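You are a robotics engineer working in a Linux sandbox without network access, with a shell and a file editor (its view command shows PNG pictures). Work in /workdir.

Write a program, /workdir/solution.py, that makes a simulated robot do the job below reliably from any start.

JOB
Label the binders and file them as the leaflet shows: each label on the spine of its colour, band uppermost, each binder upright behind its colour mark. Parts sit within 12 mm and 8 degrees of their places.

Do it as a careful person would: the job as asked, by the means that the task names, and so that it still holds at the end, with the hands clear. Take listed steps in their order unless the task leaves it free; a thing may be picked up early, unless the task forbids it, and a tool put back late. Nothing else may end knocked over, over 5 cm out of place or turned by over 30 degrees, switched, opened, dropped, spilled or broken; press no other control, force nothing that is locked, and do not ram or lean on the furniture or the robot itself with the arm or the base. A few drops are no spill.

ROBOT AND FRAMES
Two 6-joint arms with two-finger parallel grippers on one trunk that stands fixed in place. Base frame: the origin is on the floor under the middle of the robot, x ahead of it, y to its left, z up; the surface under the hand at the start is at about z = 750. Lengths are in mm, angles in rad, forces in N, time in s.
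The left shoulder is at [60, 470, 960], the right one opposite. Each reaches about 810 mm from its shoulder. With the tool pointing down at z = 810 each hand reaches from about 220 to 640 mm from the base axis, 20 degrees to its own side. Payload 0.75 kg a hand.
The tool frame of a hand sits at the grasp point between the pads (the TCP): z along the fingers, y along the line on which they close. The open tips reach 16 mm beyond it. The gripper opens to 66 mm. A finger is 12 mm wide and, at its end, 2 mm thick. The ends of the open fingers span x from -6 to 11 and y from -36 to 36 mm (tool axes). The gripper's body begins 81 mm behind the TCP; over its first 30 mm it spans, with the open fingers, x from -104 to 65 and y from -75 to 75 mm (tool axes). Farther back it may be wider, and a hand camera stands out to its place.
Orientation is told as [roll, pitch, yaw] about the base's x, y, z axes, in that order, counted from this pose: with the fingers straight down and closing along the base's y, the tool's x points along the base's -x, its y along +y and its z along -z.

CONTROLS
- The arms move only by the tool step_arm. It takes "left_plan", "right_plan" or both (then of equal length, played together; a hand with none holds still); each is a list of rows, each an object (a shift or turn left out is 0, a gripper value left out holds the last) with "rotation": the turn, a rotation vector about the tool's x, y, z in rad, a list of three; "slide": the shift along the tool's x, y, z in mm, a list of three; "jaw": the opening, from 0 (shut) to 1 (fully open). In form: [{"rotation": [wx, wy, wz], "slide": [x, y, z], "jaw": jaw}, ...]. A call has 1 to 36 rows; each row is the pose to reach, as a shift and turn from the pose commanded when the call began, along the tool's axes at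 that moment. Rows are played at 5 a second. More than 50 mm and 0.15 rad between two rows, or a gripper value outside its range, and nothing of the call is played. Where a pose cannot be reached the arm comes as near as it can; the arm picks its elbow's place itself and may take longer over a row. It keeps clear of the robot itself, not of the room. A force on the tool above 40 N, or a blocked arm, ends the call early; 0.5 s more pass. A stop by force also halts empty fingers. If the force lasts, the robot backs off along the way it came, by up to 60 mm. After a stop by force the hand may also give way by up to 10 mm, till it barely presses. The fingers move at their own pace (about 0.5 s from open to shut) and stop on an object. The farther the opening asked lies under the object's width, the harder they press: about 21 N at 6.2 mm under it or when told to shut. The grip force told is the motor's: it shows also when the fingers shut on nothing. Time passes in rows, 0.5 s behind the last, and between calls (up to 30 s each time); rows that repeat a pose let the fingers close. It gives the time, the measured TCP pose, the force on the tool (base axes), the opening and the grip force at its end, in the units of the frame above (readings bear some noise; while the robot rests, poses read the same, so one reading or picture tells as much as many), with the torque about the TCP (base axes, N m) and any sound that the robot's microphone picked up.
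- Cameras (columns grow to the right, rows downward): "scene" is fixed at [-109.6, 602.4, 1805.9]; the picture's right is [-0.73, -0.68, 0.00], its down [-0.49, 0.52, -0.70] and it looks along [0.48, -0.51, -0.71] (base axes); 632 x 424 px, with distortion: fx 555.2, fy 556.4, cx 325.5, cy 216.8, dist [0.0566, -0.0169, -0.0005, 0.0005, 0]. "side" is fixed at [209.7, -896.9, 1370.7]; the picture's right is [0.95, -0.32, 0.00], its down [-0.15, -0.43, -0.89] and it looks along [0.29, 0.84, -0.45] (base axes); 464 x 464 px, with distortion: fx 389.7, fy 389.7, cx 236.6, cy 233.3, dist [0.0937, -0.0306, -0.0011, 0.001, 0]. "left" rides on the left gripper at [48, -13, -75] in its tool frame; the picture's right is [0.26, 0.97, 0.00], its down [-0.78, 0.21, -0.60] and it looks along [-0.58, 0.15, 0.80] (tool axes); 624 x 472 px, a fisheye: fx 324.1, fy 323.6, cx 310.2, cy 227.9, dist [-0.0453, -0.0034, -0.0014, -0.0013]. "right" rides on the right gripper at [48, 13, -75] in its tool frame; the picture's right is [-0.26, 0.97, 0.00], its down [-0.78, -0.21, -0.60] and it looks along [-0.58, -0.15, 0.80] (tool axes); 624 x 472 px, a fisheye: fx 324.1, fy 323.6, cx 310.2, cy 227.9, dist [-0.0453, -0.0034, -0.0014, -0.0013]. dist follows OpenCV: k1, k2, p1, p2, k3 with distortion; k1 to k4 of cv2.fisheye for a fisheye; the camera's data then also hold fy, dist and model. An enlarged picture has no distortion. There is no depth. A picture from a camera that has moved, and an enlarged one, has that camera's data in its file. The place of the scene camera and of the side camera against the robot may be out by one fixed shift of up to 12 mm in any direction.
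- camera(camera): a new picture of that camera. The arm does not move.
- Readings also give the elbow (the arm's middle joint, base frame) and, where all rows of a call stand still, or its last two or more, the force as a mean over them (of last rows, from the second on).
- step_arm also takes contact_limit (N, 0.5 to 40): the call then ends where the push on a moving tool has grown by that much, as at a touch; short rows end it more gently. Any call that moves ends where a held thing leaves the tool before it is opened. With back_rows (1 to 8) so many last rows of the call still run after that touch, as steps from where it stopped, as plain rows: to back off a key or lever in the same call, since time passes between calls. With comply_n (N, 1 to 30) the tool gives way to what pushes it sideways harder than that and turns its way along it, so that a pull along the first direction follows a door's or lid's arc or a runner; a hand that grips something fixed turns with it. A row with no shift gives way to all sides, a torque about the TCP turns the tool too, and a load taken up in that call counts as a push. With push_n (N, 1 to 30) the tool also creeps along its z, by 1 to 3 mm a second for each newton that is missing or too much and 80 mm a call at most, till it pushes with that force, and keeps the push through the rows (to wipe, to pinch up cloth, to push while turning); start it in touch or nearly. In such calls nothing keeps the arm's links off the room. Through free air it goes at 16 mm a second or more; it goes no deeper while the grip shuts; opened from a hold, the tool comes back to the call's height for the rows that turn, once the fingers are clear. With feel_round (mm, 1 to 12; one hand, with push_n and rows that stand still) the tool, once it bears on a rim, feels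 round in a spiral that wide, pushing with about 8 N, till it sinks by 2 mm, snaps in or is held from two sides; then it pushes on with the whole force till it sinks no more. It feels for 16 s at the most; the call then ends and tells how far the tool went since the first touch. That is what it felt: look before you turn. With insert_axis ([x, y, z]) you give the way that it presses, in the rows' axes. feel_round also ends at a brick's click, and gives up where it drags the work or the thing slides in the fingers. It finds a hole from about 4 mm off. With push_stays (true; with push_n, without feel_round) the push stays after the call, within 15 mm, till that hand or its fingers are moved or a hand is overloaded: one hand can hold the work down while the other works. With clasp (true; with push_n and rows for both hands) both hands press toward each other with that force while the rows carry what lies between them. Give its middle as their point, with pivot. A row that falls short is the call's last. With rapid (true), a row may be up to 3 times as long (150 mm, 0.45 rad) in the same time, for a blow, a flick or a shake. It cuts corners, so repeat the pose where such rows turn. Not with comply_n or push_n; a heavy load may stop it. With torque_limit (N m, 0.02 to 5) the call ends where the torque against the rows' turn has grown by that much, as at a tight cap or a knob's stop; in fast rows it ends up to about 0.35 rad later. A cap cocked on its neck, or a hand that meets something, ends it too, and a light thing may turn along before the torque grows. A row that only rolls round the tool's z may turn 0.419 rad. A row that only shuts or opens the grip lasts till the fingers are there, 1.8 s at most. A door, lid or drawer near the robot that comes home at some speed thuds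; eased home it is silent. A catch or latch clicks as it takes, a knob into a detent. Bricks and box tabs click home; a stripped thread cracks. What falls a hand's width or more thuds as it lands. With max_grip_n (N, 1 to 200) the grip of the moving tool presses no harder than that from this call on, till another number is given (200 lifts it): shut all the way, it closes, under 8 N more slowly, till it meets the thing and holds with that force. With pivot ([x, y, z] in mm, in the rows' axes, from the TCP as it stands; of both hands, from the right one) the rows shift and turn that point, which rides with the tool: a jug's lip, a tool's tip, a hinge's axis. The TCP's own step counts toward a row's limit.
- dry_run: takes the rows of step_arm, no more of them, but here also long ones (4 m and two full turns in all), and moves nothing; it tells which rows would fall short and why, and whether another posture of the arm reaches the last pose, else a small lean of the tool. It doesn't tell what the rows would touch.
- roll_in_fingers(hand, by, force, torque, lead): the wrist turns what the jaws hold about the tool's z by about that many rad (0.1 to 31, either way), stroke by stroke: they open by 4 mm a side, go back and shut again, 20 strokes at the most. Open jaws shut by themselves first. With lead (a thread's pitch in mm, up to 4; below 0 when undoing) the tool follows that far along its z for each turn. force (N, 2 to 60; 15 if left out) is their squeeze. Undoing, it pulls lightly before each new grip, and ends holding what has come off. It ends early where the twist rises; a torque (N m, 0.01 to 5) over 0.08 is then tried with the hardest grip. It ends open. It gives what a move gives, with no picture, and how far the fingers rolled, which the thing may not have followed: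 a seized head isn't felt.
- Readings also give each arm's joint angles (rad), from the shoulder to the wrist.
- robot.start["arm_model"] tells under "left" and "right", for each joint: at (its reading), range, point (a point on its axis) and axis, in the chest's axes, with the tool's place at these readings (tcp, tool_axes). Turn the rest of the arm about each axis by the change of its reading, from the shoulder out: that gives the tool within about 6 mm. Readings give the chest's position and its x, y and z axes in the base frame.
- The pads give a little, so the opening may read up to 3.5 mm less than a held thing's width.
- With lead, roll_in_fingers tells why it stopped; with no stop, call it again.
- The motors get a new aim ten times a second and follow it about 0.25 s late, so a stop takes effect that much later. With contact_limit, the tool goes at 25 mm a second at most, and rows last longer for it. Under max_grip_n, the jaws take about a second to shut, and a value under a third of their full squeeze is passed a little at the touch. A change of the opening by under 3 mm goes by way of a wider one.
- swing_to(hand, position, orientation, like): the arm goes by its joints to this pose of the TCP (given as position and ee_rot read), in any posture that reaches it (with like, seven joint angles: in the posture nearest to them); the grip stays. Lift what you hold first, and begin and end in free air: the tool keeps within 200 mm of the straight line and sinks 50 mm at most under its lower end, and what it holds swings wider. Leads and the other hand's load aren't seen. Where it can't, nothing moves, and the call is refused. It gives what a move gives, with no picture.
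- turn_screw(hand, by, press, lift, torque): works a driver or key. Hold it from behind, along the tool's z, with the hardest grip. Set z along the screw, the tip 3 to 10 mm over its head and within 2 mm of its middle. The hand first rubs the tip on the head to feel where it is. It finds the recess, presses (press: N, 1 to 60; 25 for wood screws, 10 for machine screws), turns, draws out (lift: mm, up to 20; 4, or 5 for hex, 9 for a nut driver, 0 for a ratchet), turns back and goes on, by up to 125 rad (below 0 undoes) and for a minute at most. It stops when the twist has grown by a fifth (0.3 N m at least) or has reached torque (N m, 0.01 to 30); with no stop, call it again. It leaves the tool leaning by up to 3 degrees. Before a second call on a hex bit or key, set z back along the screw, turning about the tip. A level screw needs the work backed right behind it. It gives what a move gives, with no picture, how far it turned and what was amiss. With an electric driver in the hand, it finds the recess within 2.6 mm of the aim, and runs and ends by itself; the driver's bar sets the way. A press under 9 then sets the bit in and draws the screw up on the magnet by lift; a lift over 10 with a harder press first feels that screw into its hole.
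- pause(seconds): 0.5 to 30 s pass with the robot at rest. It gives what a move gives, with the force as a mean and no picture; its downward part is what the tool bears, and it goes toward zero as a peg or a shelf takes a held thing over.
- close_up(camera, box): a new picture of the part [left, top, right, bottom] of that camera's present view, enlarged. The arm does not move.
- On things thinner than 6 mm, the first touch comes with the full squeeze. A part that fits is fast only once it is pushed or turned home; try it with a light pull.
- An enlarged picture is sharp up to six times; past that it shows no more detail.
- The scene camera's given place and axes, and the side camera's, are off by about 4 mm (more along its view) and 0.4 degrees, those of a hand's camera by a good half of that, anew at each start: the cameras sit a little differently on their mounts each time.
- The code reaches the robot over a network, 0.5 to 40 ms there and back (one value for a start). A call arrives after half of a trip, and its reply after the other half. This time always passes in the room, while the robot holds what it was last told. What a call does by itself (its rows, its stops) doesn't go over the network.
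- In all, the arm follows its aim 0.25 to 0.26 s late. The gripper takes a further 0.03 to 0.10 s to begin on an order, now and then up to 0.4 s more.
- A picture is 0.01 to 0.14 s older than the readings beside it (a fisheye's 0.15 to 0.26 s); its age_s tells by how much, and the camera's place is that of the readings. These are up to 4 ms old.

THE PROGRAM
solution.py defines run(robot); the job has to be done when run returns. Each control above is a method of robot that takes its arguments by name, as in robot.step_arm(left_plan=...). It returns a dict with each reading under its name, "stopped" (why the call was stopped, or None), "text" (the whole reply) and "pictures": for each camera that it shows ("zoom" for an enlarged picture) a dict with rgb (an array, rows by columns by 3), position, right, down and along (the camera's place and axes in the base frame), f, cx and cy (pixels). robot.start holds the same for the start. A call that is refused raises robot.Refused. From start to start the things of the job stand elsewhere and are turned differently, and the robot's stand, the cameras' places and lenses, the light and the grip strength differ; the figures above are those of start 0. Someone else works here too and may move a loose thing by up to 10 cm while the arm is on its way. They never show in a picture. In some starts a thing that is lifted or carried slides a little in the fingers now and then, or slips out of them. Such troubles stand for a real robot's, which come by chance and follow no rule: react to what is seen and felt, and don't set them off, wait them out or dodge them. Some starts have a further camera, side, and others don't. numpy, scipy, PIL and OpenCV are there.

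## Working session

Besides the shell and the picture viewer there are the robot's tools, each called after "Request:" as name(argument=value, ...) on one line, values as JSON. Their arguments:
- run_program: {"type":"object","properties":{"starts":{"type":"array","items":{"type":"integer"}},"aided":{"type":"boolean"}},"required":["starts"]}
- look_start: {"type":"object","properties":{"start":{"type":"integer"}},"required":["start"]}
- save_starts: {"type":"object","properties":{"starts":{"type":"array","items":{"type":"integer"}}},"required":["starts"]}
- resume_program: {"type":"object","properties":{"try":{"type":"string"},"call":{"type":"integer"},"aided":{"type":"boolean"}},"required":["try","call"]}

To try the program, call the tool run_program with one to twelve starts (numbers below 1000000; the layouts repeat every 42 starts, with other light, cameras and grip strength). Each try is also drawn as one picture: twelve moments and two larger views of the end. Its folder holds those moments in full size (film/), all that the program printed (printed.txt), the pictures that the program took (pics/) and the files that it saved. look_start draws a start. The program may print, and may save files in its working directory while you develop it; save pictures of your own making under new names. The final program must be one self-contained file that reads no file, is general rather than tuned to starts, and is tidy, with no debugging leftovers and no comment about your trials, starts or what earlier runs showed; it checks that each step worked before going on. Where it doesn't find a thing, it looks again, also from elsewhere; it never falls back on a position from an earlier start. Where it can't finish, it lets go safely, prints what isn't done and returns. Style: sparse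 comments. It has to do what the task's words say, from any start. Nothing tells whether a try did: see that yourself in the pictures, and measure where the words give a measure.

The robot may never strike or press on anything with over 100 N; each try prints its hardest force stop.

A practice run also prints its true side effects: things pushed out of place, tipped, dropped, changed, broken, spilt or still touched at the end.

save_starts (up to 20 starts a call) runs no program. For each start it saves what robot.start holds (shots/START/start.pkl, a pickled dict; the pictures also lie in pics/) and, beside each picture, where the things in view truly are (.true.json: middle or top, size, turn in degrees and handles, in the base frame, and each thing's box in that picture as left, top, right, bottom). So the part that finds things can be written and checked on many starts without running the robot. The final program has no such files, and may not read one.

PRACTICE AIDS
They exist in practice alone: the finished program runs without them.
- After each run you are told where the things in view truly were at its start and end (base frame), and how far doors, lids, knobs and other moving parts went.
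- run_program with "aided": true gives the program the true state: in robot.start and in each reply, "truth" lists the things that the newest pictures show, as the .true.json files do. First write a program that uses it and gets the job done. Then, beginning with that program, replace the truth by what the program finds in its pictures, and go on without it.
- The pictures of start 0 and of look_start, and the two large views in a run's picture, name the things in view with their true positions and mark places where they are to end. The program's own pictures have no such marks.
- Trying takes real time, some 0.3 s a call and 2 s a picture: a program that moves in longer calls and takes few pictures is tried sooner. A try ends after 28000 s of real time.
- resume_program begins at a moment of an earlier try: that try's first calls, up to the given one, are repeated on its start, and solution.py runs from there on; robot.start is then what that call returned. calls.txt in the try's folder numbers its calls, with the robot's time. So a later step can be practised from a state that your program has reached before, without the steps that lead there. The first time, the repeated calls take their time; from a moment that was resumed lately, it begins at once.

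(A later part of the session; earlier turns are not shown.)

View /workdir/v/a.png

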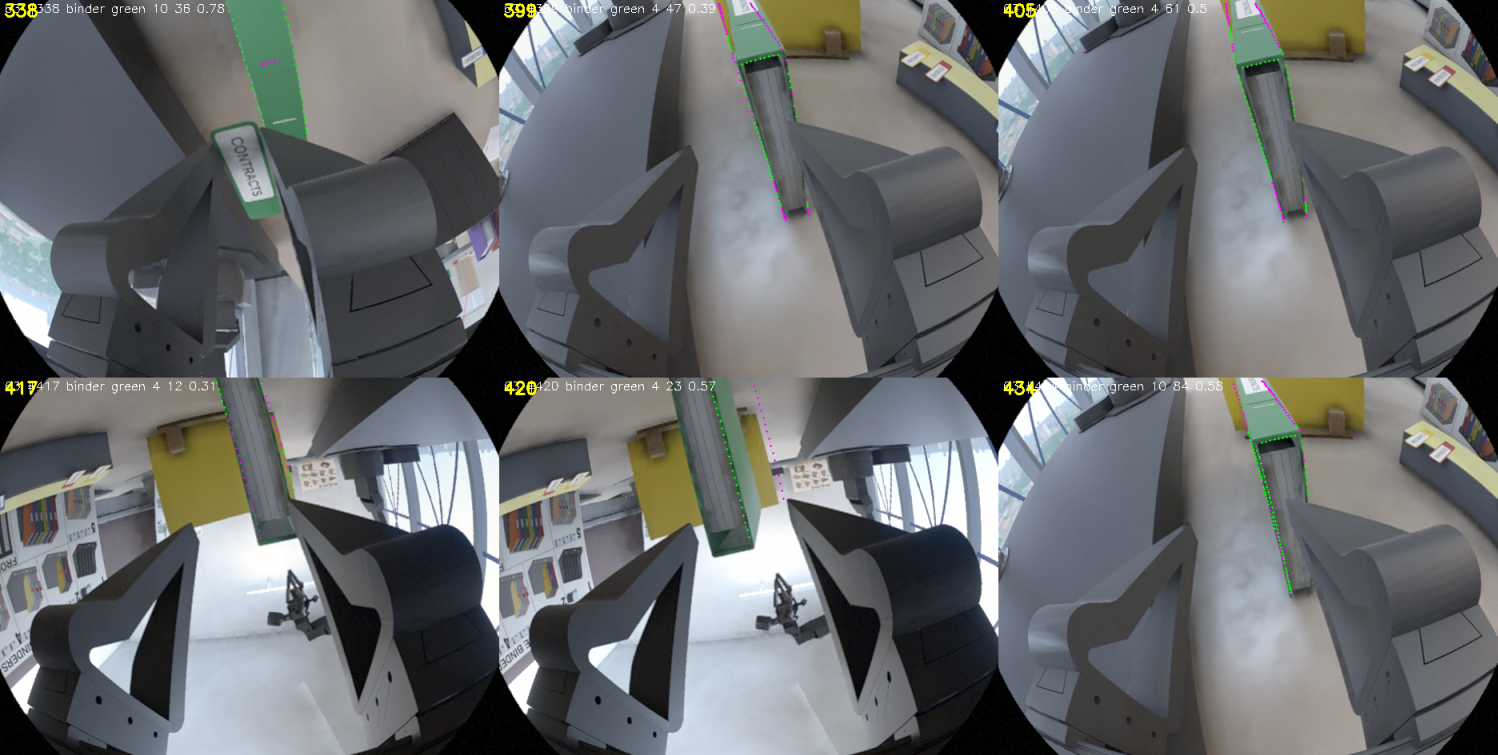

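```bash
cd /workdir && sed -n '140,158p' runs/056_start63/dbg.txt | cut -c1-170; echo ...; sed -n '355,362p;445,456p' runs/056_start63/dbg.txt | cut -c1-190; echo ...; sed -n '686,697p;738,748p;754,762p;785,802p' runs/056_start63/dbg.txt | grep -v '^   at l' | cut -c1-170
```

```text
dragged r 394.4 [ 419.8 -472.9  813.9] e [-5.5  0.9  0.6] 0.9 F [-13.8   3.4   2.5] o 3.0 32.7   
holder 10 276 442 0.83 0 | err [-0.7  0.6] 0.2 #303
holder 21 276 443 0.83 0 | err [-0.8  1.1] 0.3 #303
holder 9 218 273 0.43 0 | err [-33.7 -14.5] 0.3 #303
   true ('binder holder', [523.0, -431.0, 845.0], 25.0, 0) 
station 0.7785228234863911 [280. -60.] -95.0 
binder green 4 84 0.97 0 26 1 | err [-3.5  2.5] -0.4 #306
  home 5.8 0.9 
at binder l 411.0 [446.1 314.1 919.2] e [-0.5  0.1  0.4] 0.5 F [ 0.4 -0.7  3.8] o 36.3 0.1   
down l 422.9 [283.3 -61.2 946.1] e [ 3.2 -2.8 35.4] 2.9 F [ 2.7 -0.9 32. ] o 21.5 33.6   
binder green 4 87 0.55 0 25 0 | err [-10.3 -36.5] -0.2 #323
   true ('green spine label', [567.0, -179.0, 810.0], -67.0, 0) ('green binder', [292.0, -24.0, 834.0], 175.0, 90) 
block 4 177 0.9 1 | err [-3.7  2.2] -0.4 #327
  home 5.8 1.2 
at label r 441.2 [ 546.1 -184.6  822.6] e [0.2 0.1 1. ] 0.1 F [-8.9 -6.3 -0.2] o 29.6 0.0   
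held label 39 1.0 [ 5.1 -0.3 -1.2] [-0.  -2.7 -0.2] #338 
binder green 10 36 0.78 0 0 0 | err [ -6.6 -36.8] 0.1 #338
binder green 21 29 0.49 0 10 0 | err [ -9.  -72.6] -0.6 #338
!!!!! the green binder is not where it was step>lay_label call 338 
...
upright blue 4 106 0.99 0 [ 371.1 -207.3]  #659
  home 3.4 0.8 
at binder r 911.2 [ 369.1 -204.1  964.2] e [-0.2 -0.   0.9] 0.2 F [0.8 1.7 3.3] o 40.0 0.1   
!!!!! the blue binder slipped out of the fingers step>file>slide>follow>send>heed>check_hold call 665 
   at l 818.4 [ 328.5  425.7 1166.4]  F [5.  0.3 4.9] o 44.0 0.0   
   at r 913.8 [ 367.6 -204.3 1002.4]  F [-0.1 -0.5 -4.9] o 0.0 25.5   
binder blue 21 42 0.25 11 32 0 | err [265.3 245.6] -167.6 #671
   search -24.0 -24.0 -24.0 -24.0 -24.0 -24.0 -24.0 -23.0 
found green [219.1  -8.9 810. ] [-0.3 76.8 64.1] [ 16.   0.   0. -32.] 
   true ('green binder', [219.0, -8.0, 811.0], -180.0, 90) 
restand -9 
shove 2.0 right [261.5 -57.7 805.2] [ 365.6 -179.6  805.2] [ 323.1 -130.8  810. ] 0.10153458622164224 
anyhow green 67 0.99 0 [217.9  -9.5 811.9] [ 1.4 77.4 63.3]  #832
   votes [ 20.   0.   0. -48.] 
touch r 1156.2 [263.6 -55.5 808.3] e [3.3 2.8 3.1] 1.1 F [ 0.7 -1.4  9.2] o 0.0 25.7   
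shoved r 1160.6 [ 346.  -148.5  766.5] e [-18.4  31.7 -38.7] 3.9 F [-6.3 12.4 11.7] o 0.0 26.0   
!!!!! the right arm was stopped step>restand>shove>slide>follow>send call 839 
   at l 994.7 [ 329.7  425.8 1167.4]  F [ 3.7 -0.8  4.7] o 44.0 0.1   
   at r 1161.7 [ 344.  -147.3  766.7]  F [-4.  -2.2  1.6] o 0.0 0.0 stopped in row 3 (right hand): the force on the tool passed its limit at 52 N (the reading ['stops so far: 1, the hardest 
binder green 21 6 0.05 6 2 1 | err [309.4  61. ] 65.0 #842
...
overhang 149 0.83 [359.3  -3.9 833.9] [-2.  13.6]  #1140
   true ('green binder', [342.0, -8.0, 835.0], -178.0, 90) 
played l 1797.5 [394.9  98.  906.2] e [ 9.2 13.9 -6. ] 1.7 F [-7.8 13.4 -1. ] o 65.9 0.2  ['stops so far: 1, the hardest at 52 N'] 
played r 1797.5 [ 402.3 -110.2  907.2] e [  7.5 -13.2  -5. ] 1.3 F [ -8.3 -13.4   0.2] o 65.9 0.3  ['stops so far: 1, the hardest at 52 N'] 
played l 1800.4 [385.8 109.6 910.1] e [ 0.7 -0.6 -2.2] 0.1 F [ 6.9 -6.3 -1.8] o 65.9 0.0  ['heard: thud, thud', 'stops so far: 1, the hardest at 52 N'] 
played r 1800.4 [ 395.  -121.7  911. ] e [-0.5  1.3 -1.2] 0.5 F [ 6.4  6.3 -1. ] o 65.9 0.1  ['heard: thud, thud', 'stops so far: 1, the hardest at 52 N'] 
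anyhow green 29 0.11 0 [358.5  -5.4 834. ] [  0.  -0. 100.]  #1148
anyhow green 30 0.2 3 [380.5 -21.1 834.1] [  0.   0. 100.]  #1151
anyhow green 49 0.18 1 [372.4 -26.9 834. ] [  0.  -0. 100.]  #1154
!!!!! the green binder is not where it was step>restand>raise_binder call 1154 
   at r 1815.6 [ 482.  -208.5 1154.6]  F [-14.3  -3.2  -6.5] o 65.9 0.0  ['stops so far: 1, the hardest at 52 N'] 
played l 1880.8 [395.1  77.2 912. ] e [ 2.   2.8 -9.8] 1.3 F [ 7.8 -7.7 -1. ] o 65.9 0.0  ['stops so far: 1, the hardest at 52 N'] 
played r 1880.8 [ 421.8 -131.   924.2] e [ 0.4  1.7 -1.1] 0.3 F [ 7.7  5.8 -1.8] o 65.9 0.0  ['stops so far: 1, the hardest at 52 N'] 
anyhow green 144 0.71 0 [407.1 -25.3 834. ] [  0.   0. 100.]  #1202
   votes [ -36. -148.  -84.   -8.] 
station 0.738931857973979 [280. -60.] -95.0 
binder green 4 55 0.87 0 0 0 | err [-3.1  2.7] 0.7 #1205
binder green 10 55 0.87 0 0 0 | err [-3.1  2.7] 0.5 #1205
binder green 21 5 0.03 2 4 0 | err [-25.3  92.4] 0.1 #1205
!!!!! the green binder is not where it was step>bring>carry>grip_binder call 1205 
   at r 1892.6 [424.3 -23.8 957.9]  F [-10.2 -10.7  -3. ] o 35.9 0.0  ['stops so far: 1, the hardest at 52 N'] 
anyhow green 156 0.76 1 [406.9 -24.8 834. ] [   0.    -0.2 -100. ]  #1214
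   votes [ 32.   0. -36. -76.] 
found green [406.9 -24.8 834. ] [   0.   -0. -100.] [ 32.   0. -36. -76.] 
   true ('green binder', [410.0, -28.0, 834.0], 6.0, 90) 
restand 1.0 left [  -4.4    0.  -162.2] 2 [ 330. -100.  834.] 
anyhow green 22 0.37 0 [405.  -25.3 833.9] [   0.   -0. -100.]  #1218
!!!!! the green binder is not where it was step>restand>carry>grip_binder call 1218 
   at r 1912.3 [ 332.3 -470.  1181. ]  F [5.5 0.5 5. ] o 65.9 0.0  ['stops so far: 1, the hardest at 52 N'] 
down r 1978.5 [245.8 -51.5 960.3] e [-0.8  1.4  0.3] 0.6 F [2.3 7.  6.2] o 21.5 33.0  ['stops so far: 1, the hardest at 52 N'] 
upright green 4 252 0.86 1 [254.9 -99.2]  #1265
   true ('green spine label', [271.0, -185.0, 897.0], 10.0, 90) ('green binder', [257.0, -102.0, 861.0], 10.0, 0) 
filing 0.6381503954507253 -7.533856947338123 -15.0 [(-98, 92), (-80, 48)] 
upright green 4 99 0.92 0 [255.3 -99.2]  #1268
  home 0.6 0.4 
at binder r 1995.7 [252.8 -92.2 962.4] e [-1.1 -0.4 -0.2] 0.1 F [3.3 9.4 1.4] o 40.0 0.2  ['stops so far: 1, the hardest at 52 N'] 
held top 86 0.93 [-0.5  0.6  0.6] [-0.   0.2 -0.1] #1277 
holder 4 55 450 0.83 0 | err [-0.8 -0.9] 0.2 #1277
holder 10 56 454 0.83 0 | err [-0.8 -1.4] 0.4 #1277
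holder 21 52 457 0.82 0 | err [4.8 2.4] 1.6 #1277
holder 9 40 249 0.55 0 | err [32.1 13.7] -0.4 #1277
!!!!! the right arm finds no free way step>file>home_in>go>route>route>route call 1277 
   at r 2001.9 [ 299.2 -262.5 1077.2]  F [6.8 6.1 1.6] o 21.5 33.1  ['stops so far: 1, the hardest at 52 N'] 
held top 85 0.93 [-0.3  0.6  0.1] [ 0.  -0.1 -0.1] #1279 
down r 2013.0 [ 369.4 -229.   961.9] e [-0.4  0.1  0.8] 0.1 F [ 4.8  4.2 10.5] o 21.5 32.8  ['stops so far: 1, the hardest at 52 N'] 
upright green 4 227 0.77 0 [ 365.  -236.5]  #1289
```

```bash
cd /workdir && grep -B9 '!!!!! the holder' runs/056_start60/dbg.txt runs/056_start54/dbg.txt | cut -d- -f2- | cut -c1-150
```

```text
holder glimpse 204 0.74 1 | err [-2.5 -2.3] -0.1 #287
filed purple 210 244 
   true ('purple binder', [583.0, -524.0, 867.0], -37.0, 0) ('binder holder', [537.0, -488.0, 845.0], -37.0, 0) ('purple spine label', [533.0, -591.0,
===== green 
drag 1 [ 534.5 -490.3] [ 592.3 -528.6] 1.0 
holder 4 66 66 0.67 0 | err [-3.2 -3.3] -0.0 #290
holder 10 65 65 0.7 0 | err [-3.6 -4. ] -0.1 #290
holder 21 25 25 0.24 0 | err [17.8 31.2] -2.0 #290
holder 9 49 49 0.51 0 | err [-36.4  16. ] 1.4 #290
runs/056_start60/dbg.txt:!!!!! the holder is not where it was step>place_holder>return_holder>drag_holder call 290 
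-
holder 4 304 566 0.79 0 | err [-3.3 -2.4] -0.2 #293
holder 10 314 579 0.8 1 | err [-3.5 -4.5] -0.3 #293
holder 21 304 563 0.78 1 | err [-4.2 -2.4] -0.3 #293
holder 9 246 329 0.43 0 | err [-33.   19.7] -0.2 #293
drag 0.35 [ 533.7 -490.4] [ 592.2 -528.7] 1.0 
holder 4 40 40 0.43 0 | err [-4.5 -2.9] -0.7 #296
holder 10 60 60 0.61 1 | err [-4.6 -3.4] -0.1 #296
holder 21 29 29 0.2 0 | err [18.8 34.6] -2.4 #296
holder 9 51 51 0.56 0 | err [-37.   17.1] 0.5 #296
runs/056_start60/dbg.txt:!!!!! the holder is not where it was step>place_holder>return_holder>drag_holder call 296 
-
holder glimpse 144 0.64 0 | err [ 4.6 -1.9] 0.5 #432
filed green 117 153 
   true ('green binder', [483.0, -378.0, 867.0], 32.0, 0) ('binder holder', [463.0, -392.0, 845.0], 31.0, 0) ('green spine label', [526.0, -451.0, 904
===== yellow 
drag 0.842799870599999 [ 467.6 -393.9] [ 547.5 -340.3] 1.0 
holder 4 58 59 0.69 0 | err [ 3.1 -1.6] 0.2 #435
holder 10 59 59 0.73 0 | err [1.9 0.2] -0.8 #435
holder 21 49 55 0.24 0 | err [-20.8  36.6] 0.2 #435
holder 9 57 57 0.5 0 | err [-28.5 -24.3] 1.3 #435
runs/056_start54/dbg.txt:!!!!! the holder is not where it was step>place_holder>return_holder>drag_holder call 435 
```

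```bash
cd /workdir; ls; wc -l src/*; cat mk.sh; cat /tmp/sub.py
```

```text
dev.py
exp1.py
exp2.py
exp_drop.py
exp_res.py
fit_err.py
fit_finger.py
fit_servo.py
last.sh
lg.sh
mk.sh
montage.py
pics
plan_dev.py
res.sh
runs
shots
sim_plan.py
solution.py
src
src_v25
src_v26
src_v30
src_v40
src_v42
src_v50
src_v53
src_v55
start0
strip.py
survey.py
t_kin.py
t_plan.py
t_vis.py
v
   163 src/10_base.py
   261 src/20_arm.py
   207 src/30_vision.py
   232 src/40_things.py
    70 src/45_search.py
   308 src/50_plan.py
   460 src/60_scene.py
   248 src/70_job.py
   503 src/80_steps.py
    55 src/90_dbg.py
   121 src/kin0.py
    73 src/vis0.py
  2701 total
cd /workdir; cat src/[1-8][05]_*.py src/90_dbg.py ${1:-exp1.py} > solution.py; python3 -c "import solution" && wc -l solution.py
def sub(f,a,b,n=1):
    f='/workdir/src/'+[x for x in __import__('os').listdir('/workdir/src') if x.startswith(str(f))][0]
    s=open(f).read(); assert s.count(a)>=1,(f,a); open(f,'w').write(s.replace(a,b) if n==0 else s.replace(a,b,n))
def between(f,a,b,new):
    f='/workdir/src/'+[x for x in __import__('os').listdir('/workdir/src') if x.startswith(str(f))][0]
    s=open(f).read(); i=s.index(a); j=s.index(b,i+1) if b else len(s); open(f,'w').write(s[:i]+new+s[j:])
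```

```bash
cd /workdir; cat src/10_base.py src/20_arm.py
```

```text
"""Labels six binders and files them in the holder, behind their colour marks."""
from contextlib import suppress
from itertools import islice, product

import cv2
import numpy as np
from scipy.ndimage import map_coordinates
from scipy.optimize import linear_sum_assignment
from scipy.sparse.csgraph import dijkstra
from scipy.spatial.transform import Rotation

inv, norm = np.linalg.inv, np.linalg.norm
X, Y, Z = np.eye(3)
TABLE = 750.0


class Trouble(Exception):
    """A step did not work out."""


class NoWay(Trouble):
    pass


class Blocked(Trouble):
    pass


class Lost(Trouble):
    def __init__(self, name):
        super().__init__(f'the {name + " binder" * (name in COLOURS)} is not where it was')
        self.name = name


class Slip(Trouble):
    def __init__(self, arm, thing, place):
        super().__init__(f'the {arm.colour} {thing} slipped out of the fingers')
        self.arm, self.colour, self.thing, self.place = arm, arm.colour, thing, place


# ---------------------------------------------------------------- geometry

def pose(R=None, p=(0, 0, 0)):
    T = np.eye(4)
    if R is not None:
        T[:3, :3] = R
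    T[:3, 3] = p
    return T


def rot(axis, angle):
    angle = np.asarray(angle, float)
    i, j = (axis + 1) % 3, (axis + 2) % 3
    R = np.zeros(angle.shape + (3, 3))
    R[..., axis, axis] = 1
    R[..., i, i] = R[..., j, j] = np.cos(angle)
    R[..., j, i] = np.sin(angle)
    R[..., i, j] = -np.sin(angle)
    return R


def rotvec(T):
    return Rotation.from_matrix(T[..., :3, :3]).as_rotvec()


def shift(x=0, y=0, z=0):
    return pose(p=(x, y, z))


def flat(x, y, z, yaw):
    return pose(rot(2, yaw), (x, y, z))


def yaw_of(T):
    return np.arctan2(T[1, 0], T[0, 0])


def wrap(angle):
    return (angle + np.pi) % (2 * np.pi) - np.pi


def apply(T, points):
    moved = np.asarray(points, float) @ np.swapaxes(T[..., :3, :3], -1, -2)
    return moved + (T[:3, 3] if T.ndim == 2 else T[..., None, :3, 3])


def apart(A, B):
    return norm(A[:3, 3] - B[:3, 3]), norm(rotvec(inv(A) @ B))


def line_of_poses(A, B, step=15, turn=0.06):
    far, angle = apart(A, B)
    n = int(max(1, np.ceil(far / step), np.ceil(angle / turn)))
    spin = rotvec(inv(A) @ B)
    return [pose(A[:3, :3] @ Rotation.from_rotvec(spin * t).as_matrix(), A[:3, 3] + t * (B[:3, 3] - A[:3, 3]))
            for t in np.arange(1, n + 1) / n]


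DOWN = np.diag([-1.0, 1.0, -1.0])


def grasp(point, lean=0.0, flip=False):
    """Tool pose pointing down at a point, closing along y, its wrist leaning toward -x."""
    return pose(rot(1, -lean) @ rot(2, np.pi * flip) @ DOWN, point)


# -------------------------------------------------------------- kinematics

SHOULDER = {'left': np.array([60.0, 470, 960]), 'right': np.array([60.0, -470, 960])}
UPPER_ARM, FOREARM, HAND = np.array([59.5, 0, 300]), 300.0, 199.7
LOWEST = np.array([-1.9, -1.815, 0.2, -3.054, 0.15, -3.054])
HIGHEST = np.array([1.9, 1.2217, 3.1067, 3.054, 2.199, 3.054])


def chain(side, q):
    q = np.asarray(q, float)
    base = rot(2, q[..., 0])
    upper = base @ rot(1, q[..., 1])
    fore = base @ rot(1, q[..., 1] + q[..., 2])
    elbow = SHOULDER[side] + upper @ UPPER_ARM
    wrist = elbow + FOREARM * fore[..., 2]
    T = np.zeros(q.shape[:-1] + (4, 4))
    T[..., :3, :3] = fore @ rot(2, q[..., 3]) @ rot(1, q[..., 4]) @ rot(2, q[..., 5])
    T[..., :3, 3] = wrist + HAND * T[..., :3, 2]
    T[..., 3, 3] = 1
    return elbow, wrist, T


def fk(side, q):
    return chain(side, q)[2]


def ik(side, T):
    """Joint angles with the wrist bent forward; out of reach, the elbow comes out below its range."""
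    T = np.asarray(T, float)
    w = T[..., :3, 3] - HAND * T[..., :3, 2] - SHOULDER[side]
    length, offset = norm(UPPER_ARM), np.arctan2(UPPER_ARM[0], UPPER_ARM[2])
    c = ((w * w).sum(-1) - length ** 2 - FOREARM ** 2) / (2 * length * FOREARM)
    bend = np.arccos(np.clip(c, -1, 1)) - np.maximum(c - 1, 0)
    pan = np.arctan2(w[..., 1], w[..., 0])
    lift = (np.arctan2(np.hypot(w[..., 0], w[..., 1]), w[..., 2]) - offset
            - np.arctan2(FOREARM * np.sin(bend), length + FOREARM * np.cos(bend)))
    M = np.swapaxes(rot(2, pan) @ rot(1, lift + bend + offset), -1, -2) @ T[..., :3, :3]
    return np.stack([pan, lift, bend + offset, np.arctan2(M[..., 1, 2], M[..., 0, 2]),
                     np.arccos(np.clip(M[..., 2, 2], -1, 1)), np.arctan2(M[..., 2, 1], -M[..., 2, 0])], -1)


def slack(q):
    """How far the joints stay from the ends of their ranges."""
    return np.minimum(q - LOWEST - [0, 0, 0.1, 0, 0, 0], HIGHEST - q).min(-1)


def sag(q):
    """How far each joint gives under the upper arm, the forearm and the hand."""
    base = rot(2, q[0])
    fore = base @ rot(1, q[1] + q[2])
    rolled = fore @ rot(2, q[3])
    tool = rolled @ rot(1, q[4]) @ rot(2, q[5])
    axes = np.array([Z, base[:, 1], base[:, 1], fore[:, 2], rolled[:, 1], tool[:, 2]])
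    links = np.array([base @ rot(1, q[1]) @ UPPER_ARM / 306, fore[:, 2], tool[:, 2], tool[:, 0]])
    return (SAG * (axes @ np.cross(links, -Z).T)).sum(1)


# --------------------------------------------------------------------- arms

SAG = np.array([[0, 0, 0, 0], [21, 9, 4, 0], [0, 10.5, 3, 0], [0, 0, 9, 0], [0, 0, 6, -1.5], [0, 0, 0, -1.5]]) / 1000
FRICTION = np.array([4.3, 9.5, 7.5, 2.8, 2.0, 4.5]) / 1000
# The hand's error against the readings: an offset of each joint, and a shift of the TCP.
DRIFT = np.array([0.002, 0.002, 0.003, 0.005, 0.006, 0.005, 1.8, 1.8, 1.6])


def first_doubt():
    """The joints' offsets are large, but leave the TCP near its reading while the tool points down."""
    q = ik('left', grasp(SHOULDER['left'] + (430, 0, -60)))
    levers = (fk('left', q + 1e-4 * np.eye(6)) - fk('left', q))[:, :3, 3] / 1e-4
    doubt = np.diag(np.r_[np.zeros(6), 4, 4, 4, np.ones(6)])
    doubt[:6, :6] = inv(np.diag(np.array([0.022, 0.015, 0.02, 0.06, 0.025, 0.045]) ** -2) + levers @ levers.T / 3.5 ** 2)
    return doubt


def step_arm(robot, **arguments):
    try:
        return robot.step_arm(**arguments)
    except robot.Refused as refusal:
        raise Trouble(f'a move was refused: {refusal}') from None


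class Arm:
    """One soft arm: q are the motors' angles, poses are the hand's true ones as far as they are known."""

    def __init__(self, robot, side):
        self.robot, self.side = robot, side
        self.error, self.doubt = np.zeros(9), first_doubt()
        self.bias = np.zeros(6)
        self.mount = MOUNT[side]
        self.load = self.label = self.colour = None
        self.waiting, self.shunned = False, []
        self.take(robot.start)
        self.aim = self.holding()

    def take(self, reply):
        name = self.side
        R = Rotation.from_euler('xyz', reply[name + '_ee_rot']).as_matrix() @ DOWN
        self.q = ik(name, pose(R, reply[name + '_position']))
        self.opening = reply[name + '_opening']
        self.force = np.array(reply.get(name + '_mean force', reply[name + '_wrist_force']))
        self.reply = reply

    def fk(self, q, more=0):
        error = self.error + more
        return shift(*error[6:]) @ fk(self.side, q + error[:6])

    def ik(self, T):
        return ik(self.side, shift(*-self.error[6:]) @ T) - self.error[:6]

    @property
    def pose(self):
        return self.fk(self.q)

    @property
    def camera(self):
        return self.pose @ self.mount

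    @property
    def widest(self):
        return None if self.colour else 66

    def holding(self):
        """The commanded pose that just holds the arm where it is."""
        return fk(self.side, self.q - sag(self.q) - self.bias / 2)

    def anchor(self):
        """Makes the commanded pose known; for free air only."""
        self.bias[:] = 0
        self.aim = self.holding()
        angles = Rotation.from_matrix(self.aim[:3, :3] @ DOWN).as_euler('xyz')
        try:
            self.take(self.robot.swing_to(hand=self.side, position=self.aim[:3, 3].tolist(),
                                          orientation=angles.tolist(), like=list(self.reply[self.side + '_joint angles'])))
        except self.robot.Refused:
            pass

    def plan(self, aims, jaw=None):
        return [{'rotation': rotvec(D).tolist(), 'slide': D[:3, 3].tolist(), **({} if jaw is None else {'jaw': jaw / 66})}
                for D in inv(self.aim) @ np.array(aims)]

    def heed(self, reply, aim):
        self.take(reply)
        self.aim = fk(self.side, self.q) if reply['stopped'] else aim
        self.check_hold()

    def send(self, aims, jaw=None, **options):
        """Plays commanded poses."""
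        for first in range(0, len(aims), 36):
            part = aims[first:first + 36]
            self.heed(step_arm(self.robot, **{self.side + '_plan': self.plan(part, jaw)}, **options), part[-1])
            if self.reply['stopped']:
                raise Blocked(f'the {self.side} arm was stopped')

    def check_hold(self):
        if self.colour and (self.opening < 12 or 'left the tool' in (self.reply['stopped'] or '')):
            thing, held = ('label', self.label) if self.load is None else ('binder', self.load)
            slip = Slip(self, thing, self.pose @ held)
            self.load = self.label = self.colour = None
            raise slip

    def orders(self, path):
        """Motor angles that lead through the given joint angles, allowing for sag and friction."""
        orders, last, pull = [], self.q, 0
        for q in path:
            pull = np.tanh((q - last) / 0.002 + pull)
            orders.append(np.clip(q - sag(q) - self.bias + FRICTION * pull, LOWEST + 0.04, HIGHEST - 0.04))
            last = q
        change = min(1, 0.05 + np.abs(last - self.q).max())
        fade = np.r_[np.ones(6), np.full(3, 1 - 0.25 * change), np.ones(6)]
        self.error = self.error * fade[:9]
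        self.doubt = self.doubt * np.outer(fade, fade) + np.diag(np.r_[DRIFT ** 2, np.zeros(6)]) * change
        return np.array(orders)

    def follow(self, path, step=40, turn=0.13, jaw=None, **options):
        self.send(self.rows(np.vstack([ik(self.side, self.aim), self.orders(path)]), step, turn), jaw, **options)

    def rows(self, orders, step, turn):
        fine = np.vstack([orders[:1]] + [np.linspace(a, b, int(np.abs(b - a).max() / 0.004) + 2)[1:]
                                         for a, b in zip(orders, orders[1:])])
        T = fk(self.side, fine)
        along = np.cumsum(np.maximum.reduce([norm(np.diff(T[:, :3, 3], axis=0), axis=1) / step,
                                             norm(rotvec(inv(T[:-1]) @ T[1:]), axis=1) / turn,
                                             np.abs(np.diff(fine, axis=0)).max(1) / 0.2]))
        marks = np.linspace(0, along[-1], int(along[-1]) + 2)[1:]
        return list(T[1 + np.minimum(np.searchsorted(along, marks), len(along) - 1)])

    def slide(self, *poses, **options):
        """Moves the tool in straight lines."""
        way = [self.pose]
        for T in poses:
            way += line_of_poses(way[-1], T)
        path = self.ik(way[1:])
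        if slack(path).min() < -0.08 or np.abs(np.diff(np.vstack([self.q, path]), axis=0)).max() > 0.8:
            raise Trouble(f'the {self.side} arm does not reach there')
        self.follow(path, **options)

    def creep(self, *poses, stage=24, lag=8, came=()):
        """Moves in short stages; when something holds the hand back, it returns the way it came."""
        way = [*came, self.pose]
        try:
            for T in poses:
                for goal in line_of_poses(way[-1], T, stage, 0.2):
                    self.slide(goal, step=12)
                    if apart(self.pose, goal)[0] > lag:
                        show(self, 'held back', goal)
                        raise Blocked(f'something is in the way of the {self.side} hand')
                    way.append(goal)
        except Trouble:
            self.slide(*way[::-1], step=15)
            raise

    def lower(self, poses, step=5):
        """Goes down pose by pose, till the load stands."""
        for goal in poses:
            self.slide(goal, step=step)
            if apart(self.pose, goal)[0] > 8:
                break

    def settle(self, goal, within=1.0, tries=3, **options):
        """Moves to a pose nearby and works off what is left."""
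        for _ in range(tries):
            far, angle = apart(self.pose, goal)
            if far < within and angle < within * 0.012:
                break
            self.slide(goal, **options)
            self.bias += 0.6 * np.clip(self.q - self.ik(goal), -0.02, 0.02)

    def jaw(self, opening, rows=1, **options):
        """Moves the fingers while the motors just hold the arm where it is."""
        self.send(line_of_poses(self.aim, self.holding(), 40, 0.12) + [self.holding()] * (rows - 1), opening, **options)
        return self.opening

    def release(self, *openings):
        self.load = self.label = self.colour = None
        for opening in openings:
            self.jaw(opening, 2)

    def picture(self):
        self.take(self.robot.pause(seconds=0.5))
        self.check_hold()
        return View(self.robot.camera(camera=self.side)['pictures'][self.side])

    def view(self, top=False):
        view = self.picture()
        view.cover_fingers(self.mount, self.opening)
        if self.label is not None:
            self.see_held_label(view)
        elif top and self.load is not None:
            self.see_held_top(view)
        return self.cover_held(view)

    def blank_view(self, opening):
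        """What the hand and its load would leave free of a picture."""
        view = View(self.robot.start['pictures'][self.side])
        view.cover_fingers(self.mount, opening)
        return self.cover_held(view)

    def cover_held(self, view):
        for held, corners in ((self.load, BINDER_CORNERS), (self.label, LABEL_CORNERS)):
            if held is not None:
                view.cover(apply(inv(self.mount) @ held, corners))
        return view

    def see_held_label(self, view):
        fits = [(view.fit(field_edges(self.colour, 2), lambda x: inv(self.mount) @ self.label @ guess @ nudged(x),
                          np.diag(np.square([4, 1.5, 4, 0.04, 0.15, 0.05])), (24, 12, 6, 3)), guess)
                for guess in (np.eye(4), shift(z=-5), shift(7), shift(-7), pose(rot(1, 0.2)), pose(rot(1, -0.2)))]
        fit, guess = max(fits, key=lambda pair: pair[0].count * pair[0].share + 4 * (pair is fits[0]))
        change = guess @ nudged(fit.x)
        DBG('held label', fit.count, round(fit.share, 2), change[:3, 3], np.degrees(rotvec(change)), f'#{view.n}')
        if fit.count >= 25 and fit.share > 0.6:
            self.label = self.label @ change

    def see_held_top(self, view):
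        top = inv(self.mount) @ self.load @ TOP_EDGE
        edges = top_edges(self.colour, inv(top)[:3, 3], True)
        fits = [(view.fit(edges, lambda x: top @ guess @ nudged(x), np.diag(np.square([1.5, 1, 4, 0.003, 0.04, 0.006])), (12, 6, 3)), guess)
                for guess in (np.eye(4), shift(z=-9), pose(rot(1, 0.1)), pose(rot(1, -0.1)))]
        fit, guess = max(fits, key=lambda pair: pair[0].share + 0.06 * (pair is fits[0]))
        change = guess @ nudged(fit.x)
        DBG('held top', fit.count, round(fit.share, 2), change[:3, 3], np.degrees(rotvec(change)), f'#{view.n}')
        if fit.count >= 30 and fit.share > 0.6:
            self.load = self.load @ TOP_EDGE @ shift(change[0, 3], 0, change[2, 3]) @ pose(rot(1, rotvec(change)[1])) @ UPRIGHT

    def locate(self, view, guesses, model, freedom=None, reaches=(14, 8, 4, 3)):
        """Fits a thing's place and the arm's error to a picture; with no freedom given, it is the thing seen last."""
        spread, best = self.doubt + np.diag(np.r_[np.zeros(9), 0.3, 0.3, np.zeros(4)]), None
        if freedom is not None:
            spread[:9, 9:], spread[9:] = 0, np.c_[np.zeros((6, 9)), np.diag(np.square(freedom))]
        for T in guesses:
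            eye = self.camera[:3, 3]
            seen, boxes = model(T, apply(inv(T), eye))
            seen = seen[~hidden(eye, apply(T, seen[:, :3]), boxes)]
            if len(seen) < 12:
                continue
            fit = view.fit(seen, lambda x: inv(self.fk(self.q, x[:9]) @ self.mount) @ T @ nudged(x[9:]), spread, reaches)
            fit.place, fit.edges = T @ nudged(fit.x[9:]), seen
            fit.strain = fit.x[:9] @ inv(self.doubt[:9, :9]) @ fit.x[:9]
            fit.merit = fit.count * fit.share - fit.strain / 2 - 0.4 * min(20, apart(T, guesses[0])[0])
            if best is None or fit.merit > best.merit:
                best = fit
        return best

    def believe(self, fit):
        self.error, self.doubt = self.error + fit.x[:9], fit.spread + np.diag(np.r_[DRIFT ** 2, np.zeros(6)]) * 0.02
        return fit.place


def together(robot, ways):
    """Moves both hands at once, each through its own poses."""
    aims = {arm: fk(arm.side, arm.orders(arm.ik(way))) for arm, way in ways.items()}
    reply = step_arm(robot, **{arm.side + '_plan': arm.plan(poses) for arm, poses in aims.items()})
    for arm, poses in aims.items():
        arm.heed(reply, poses[-1])
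    if reply['stopped']:
        raise Blocked('the arms were stopped')
```

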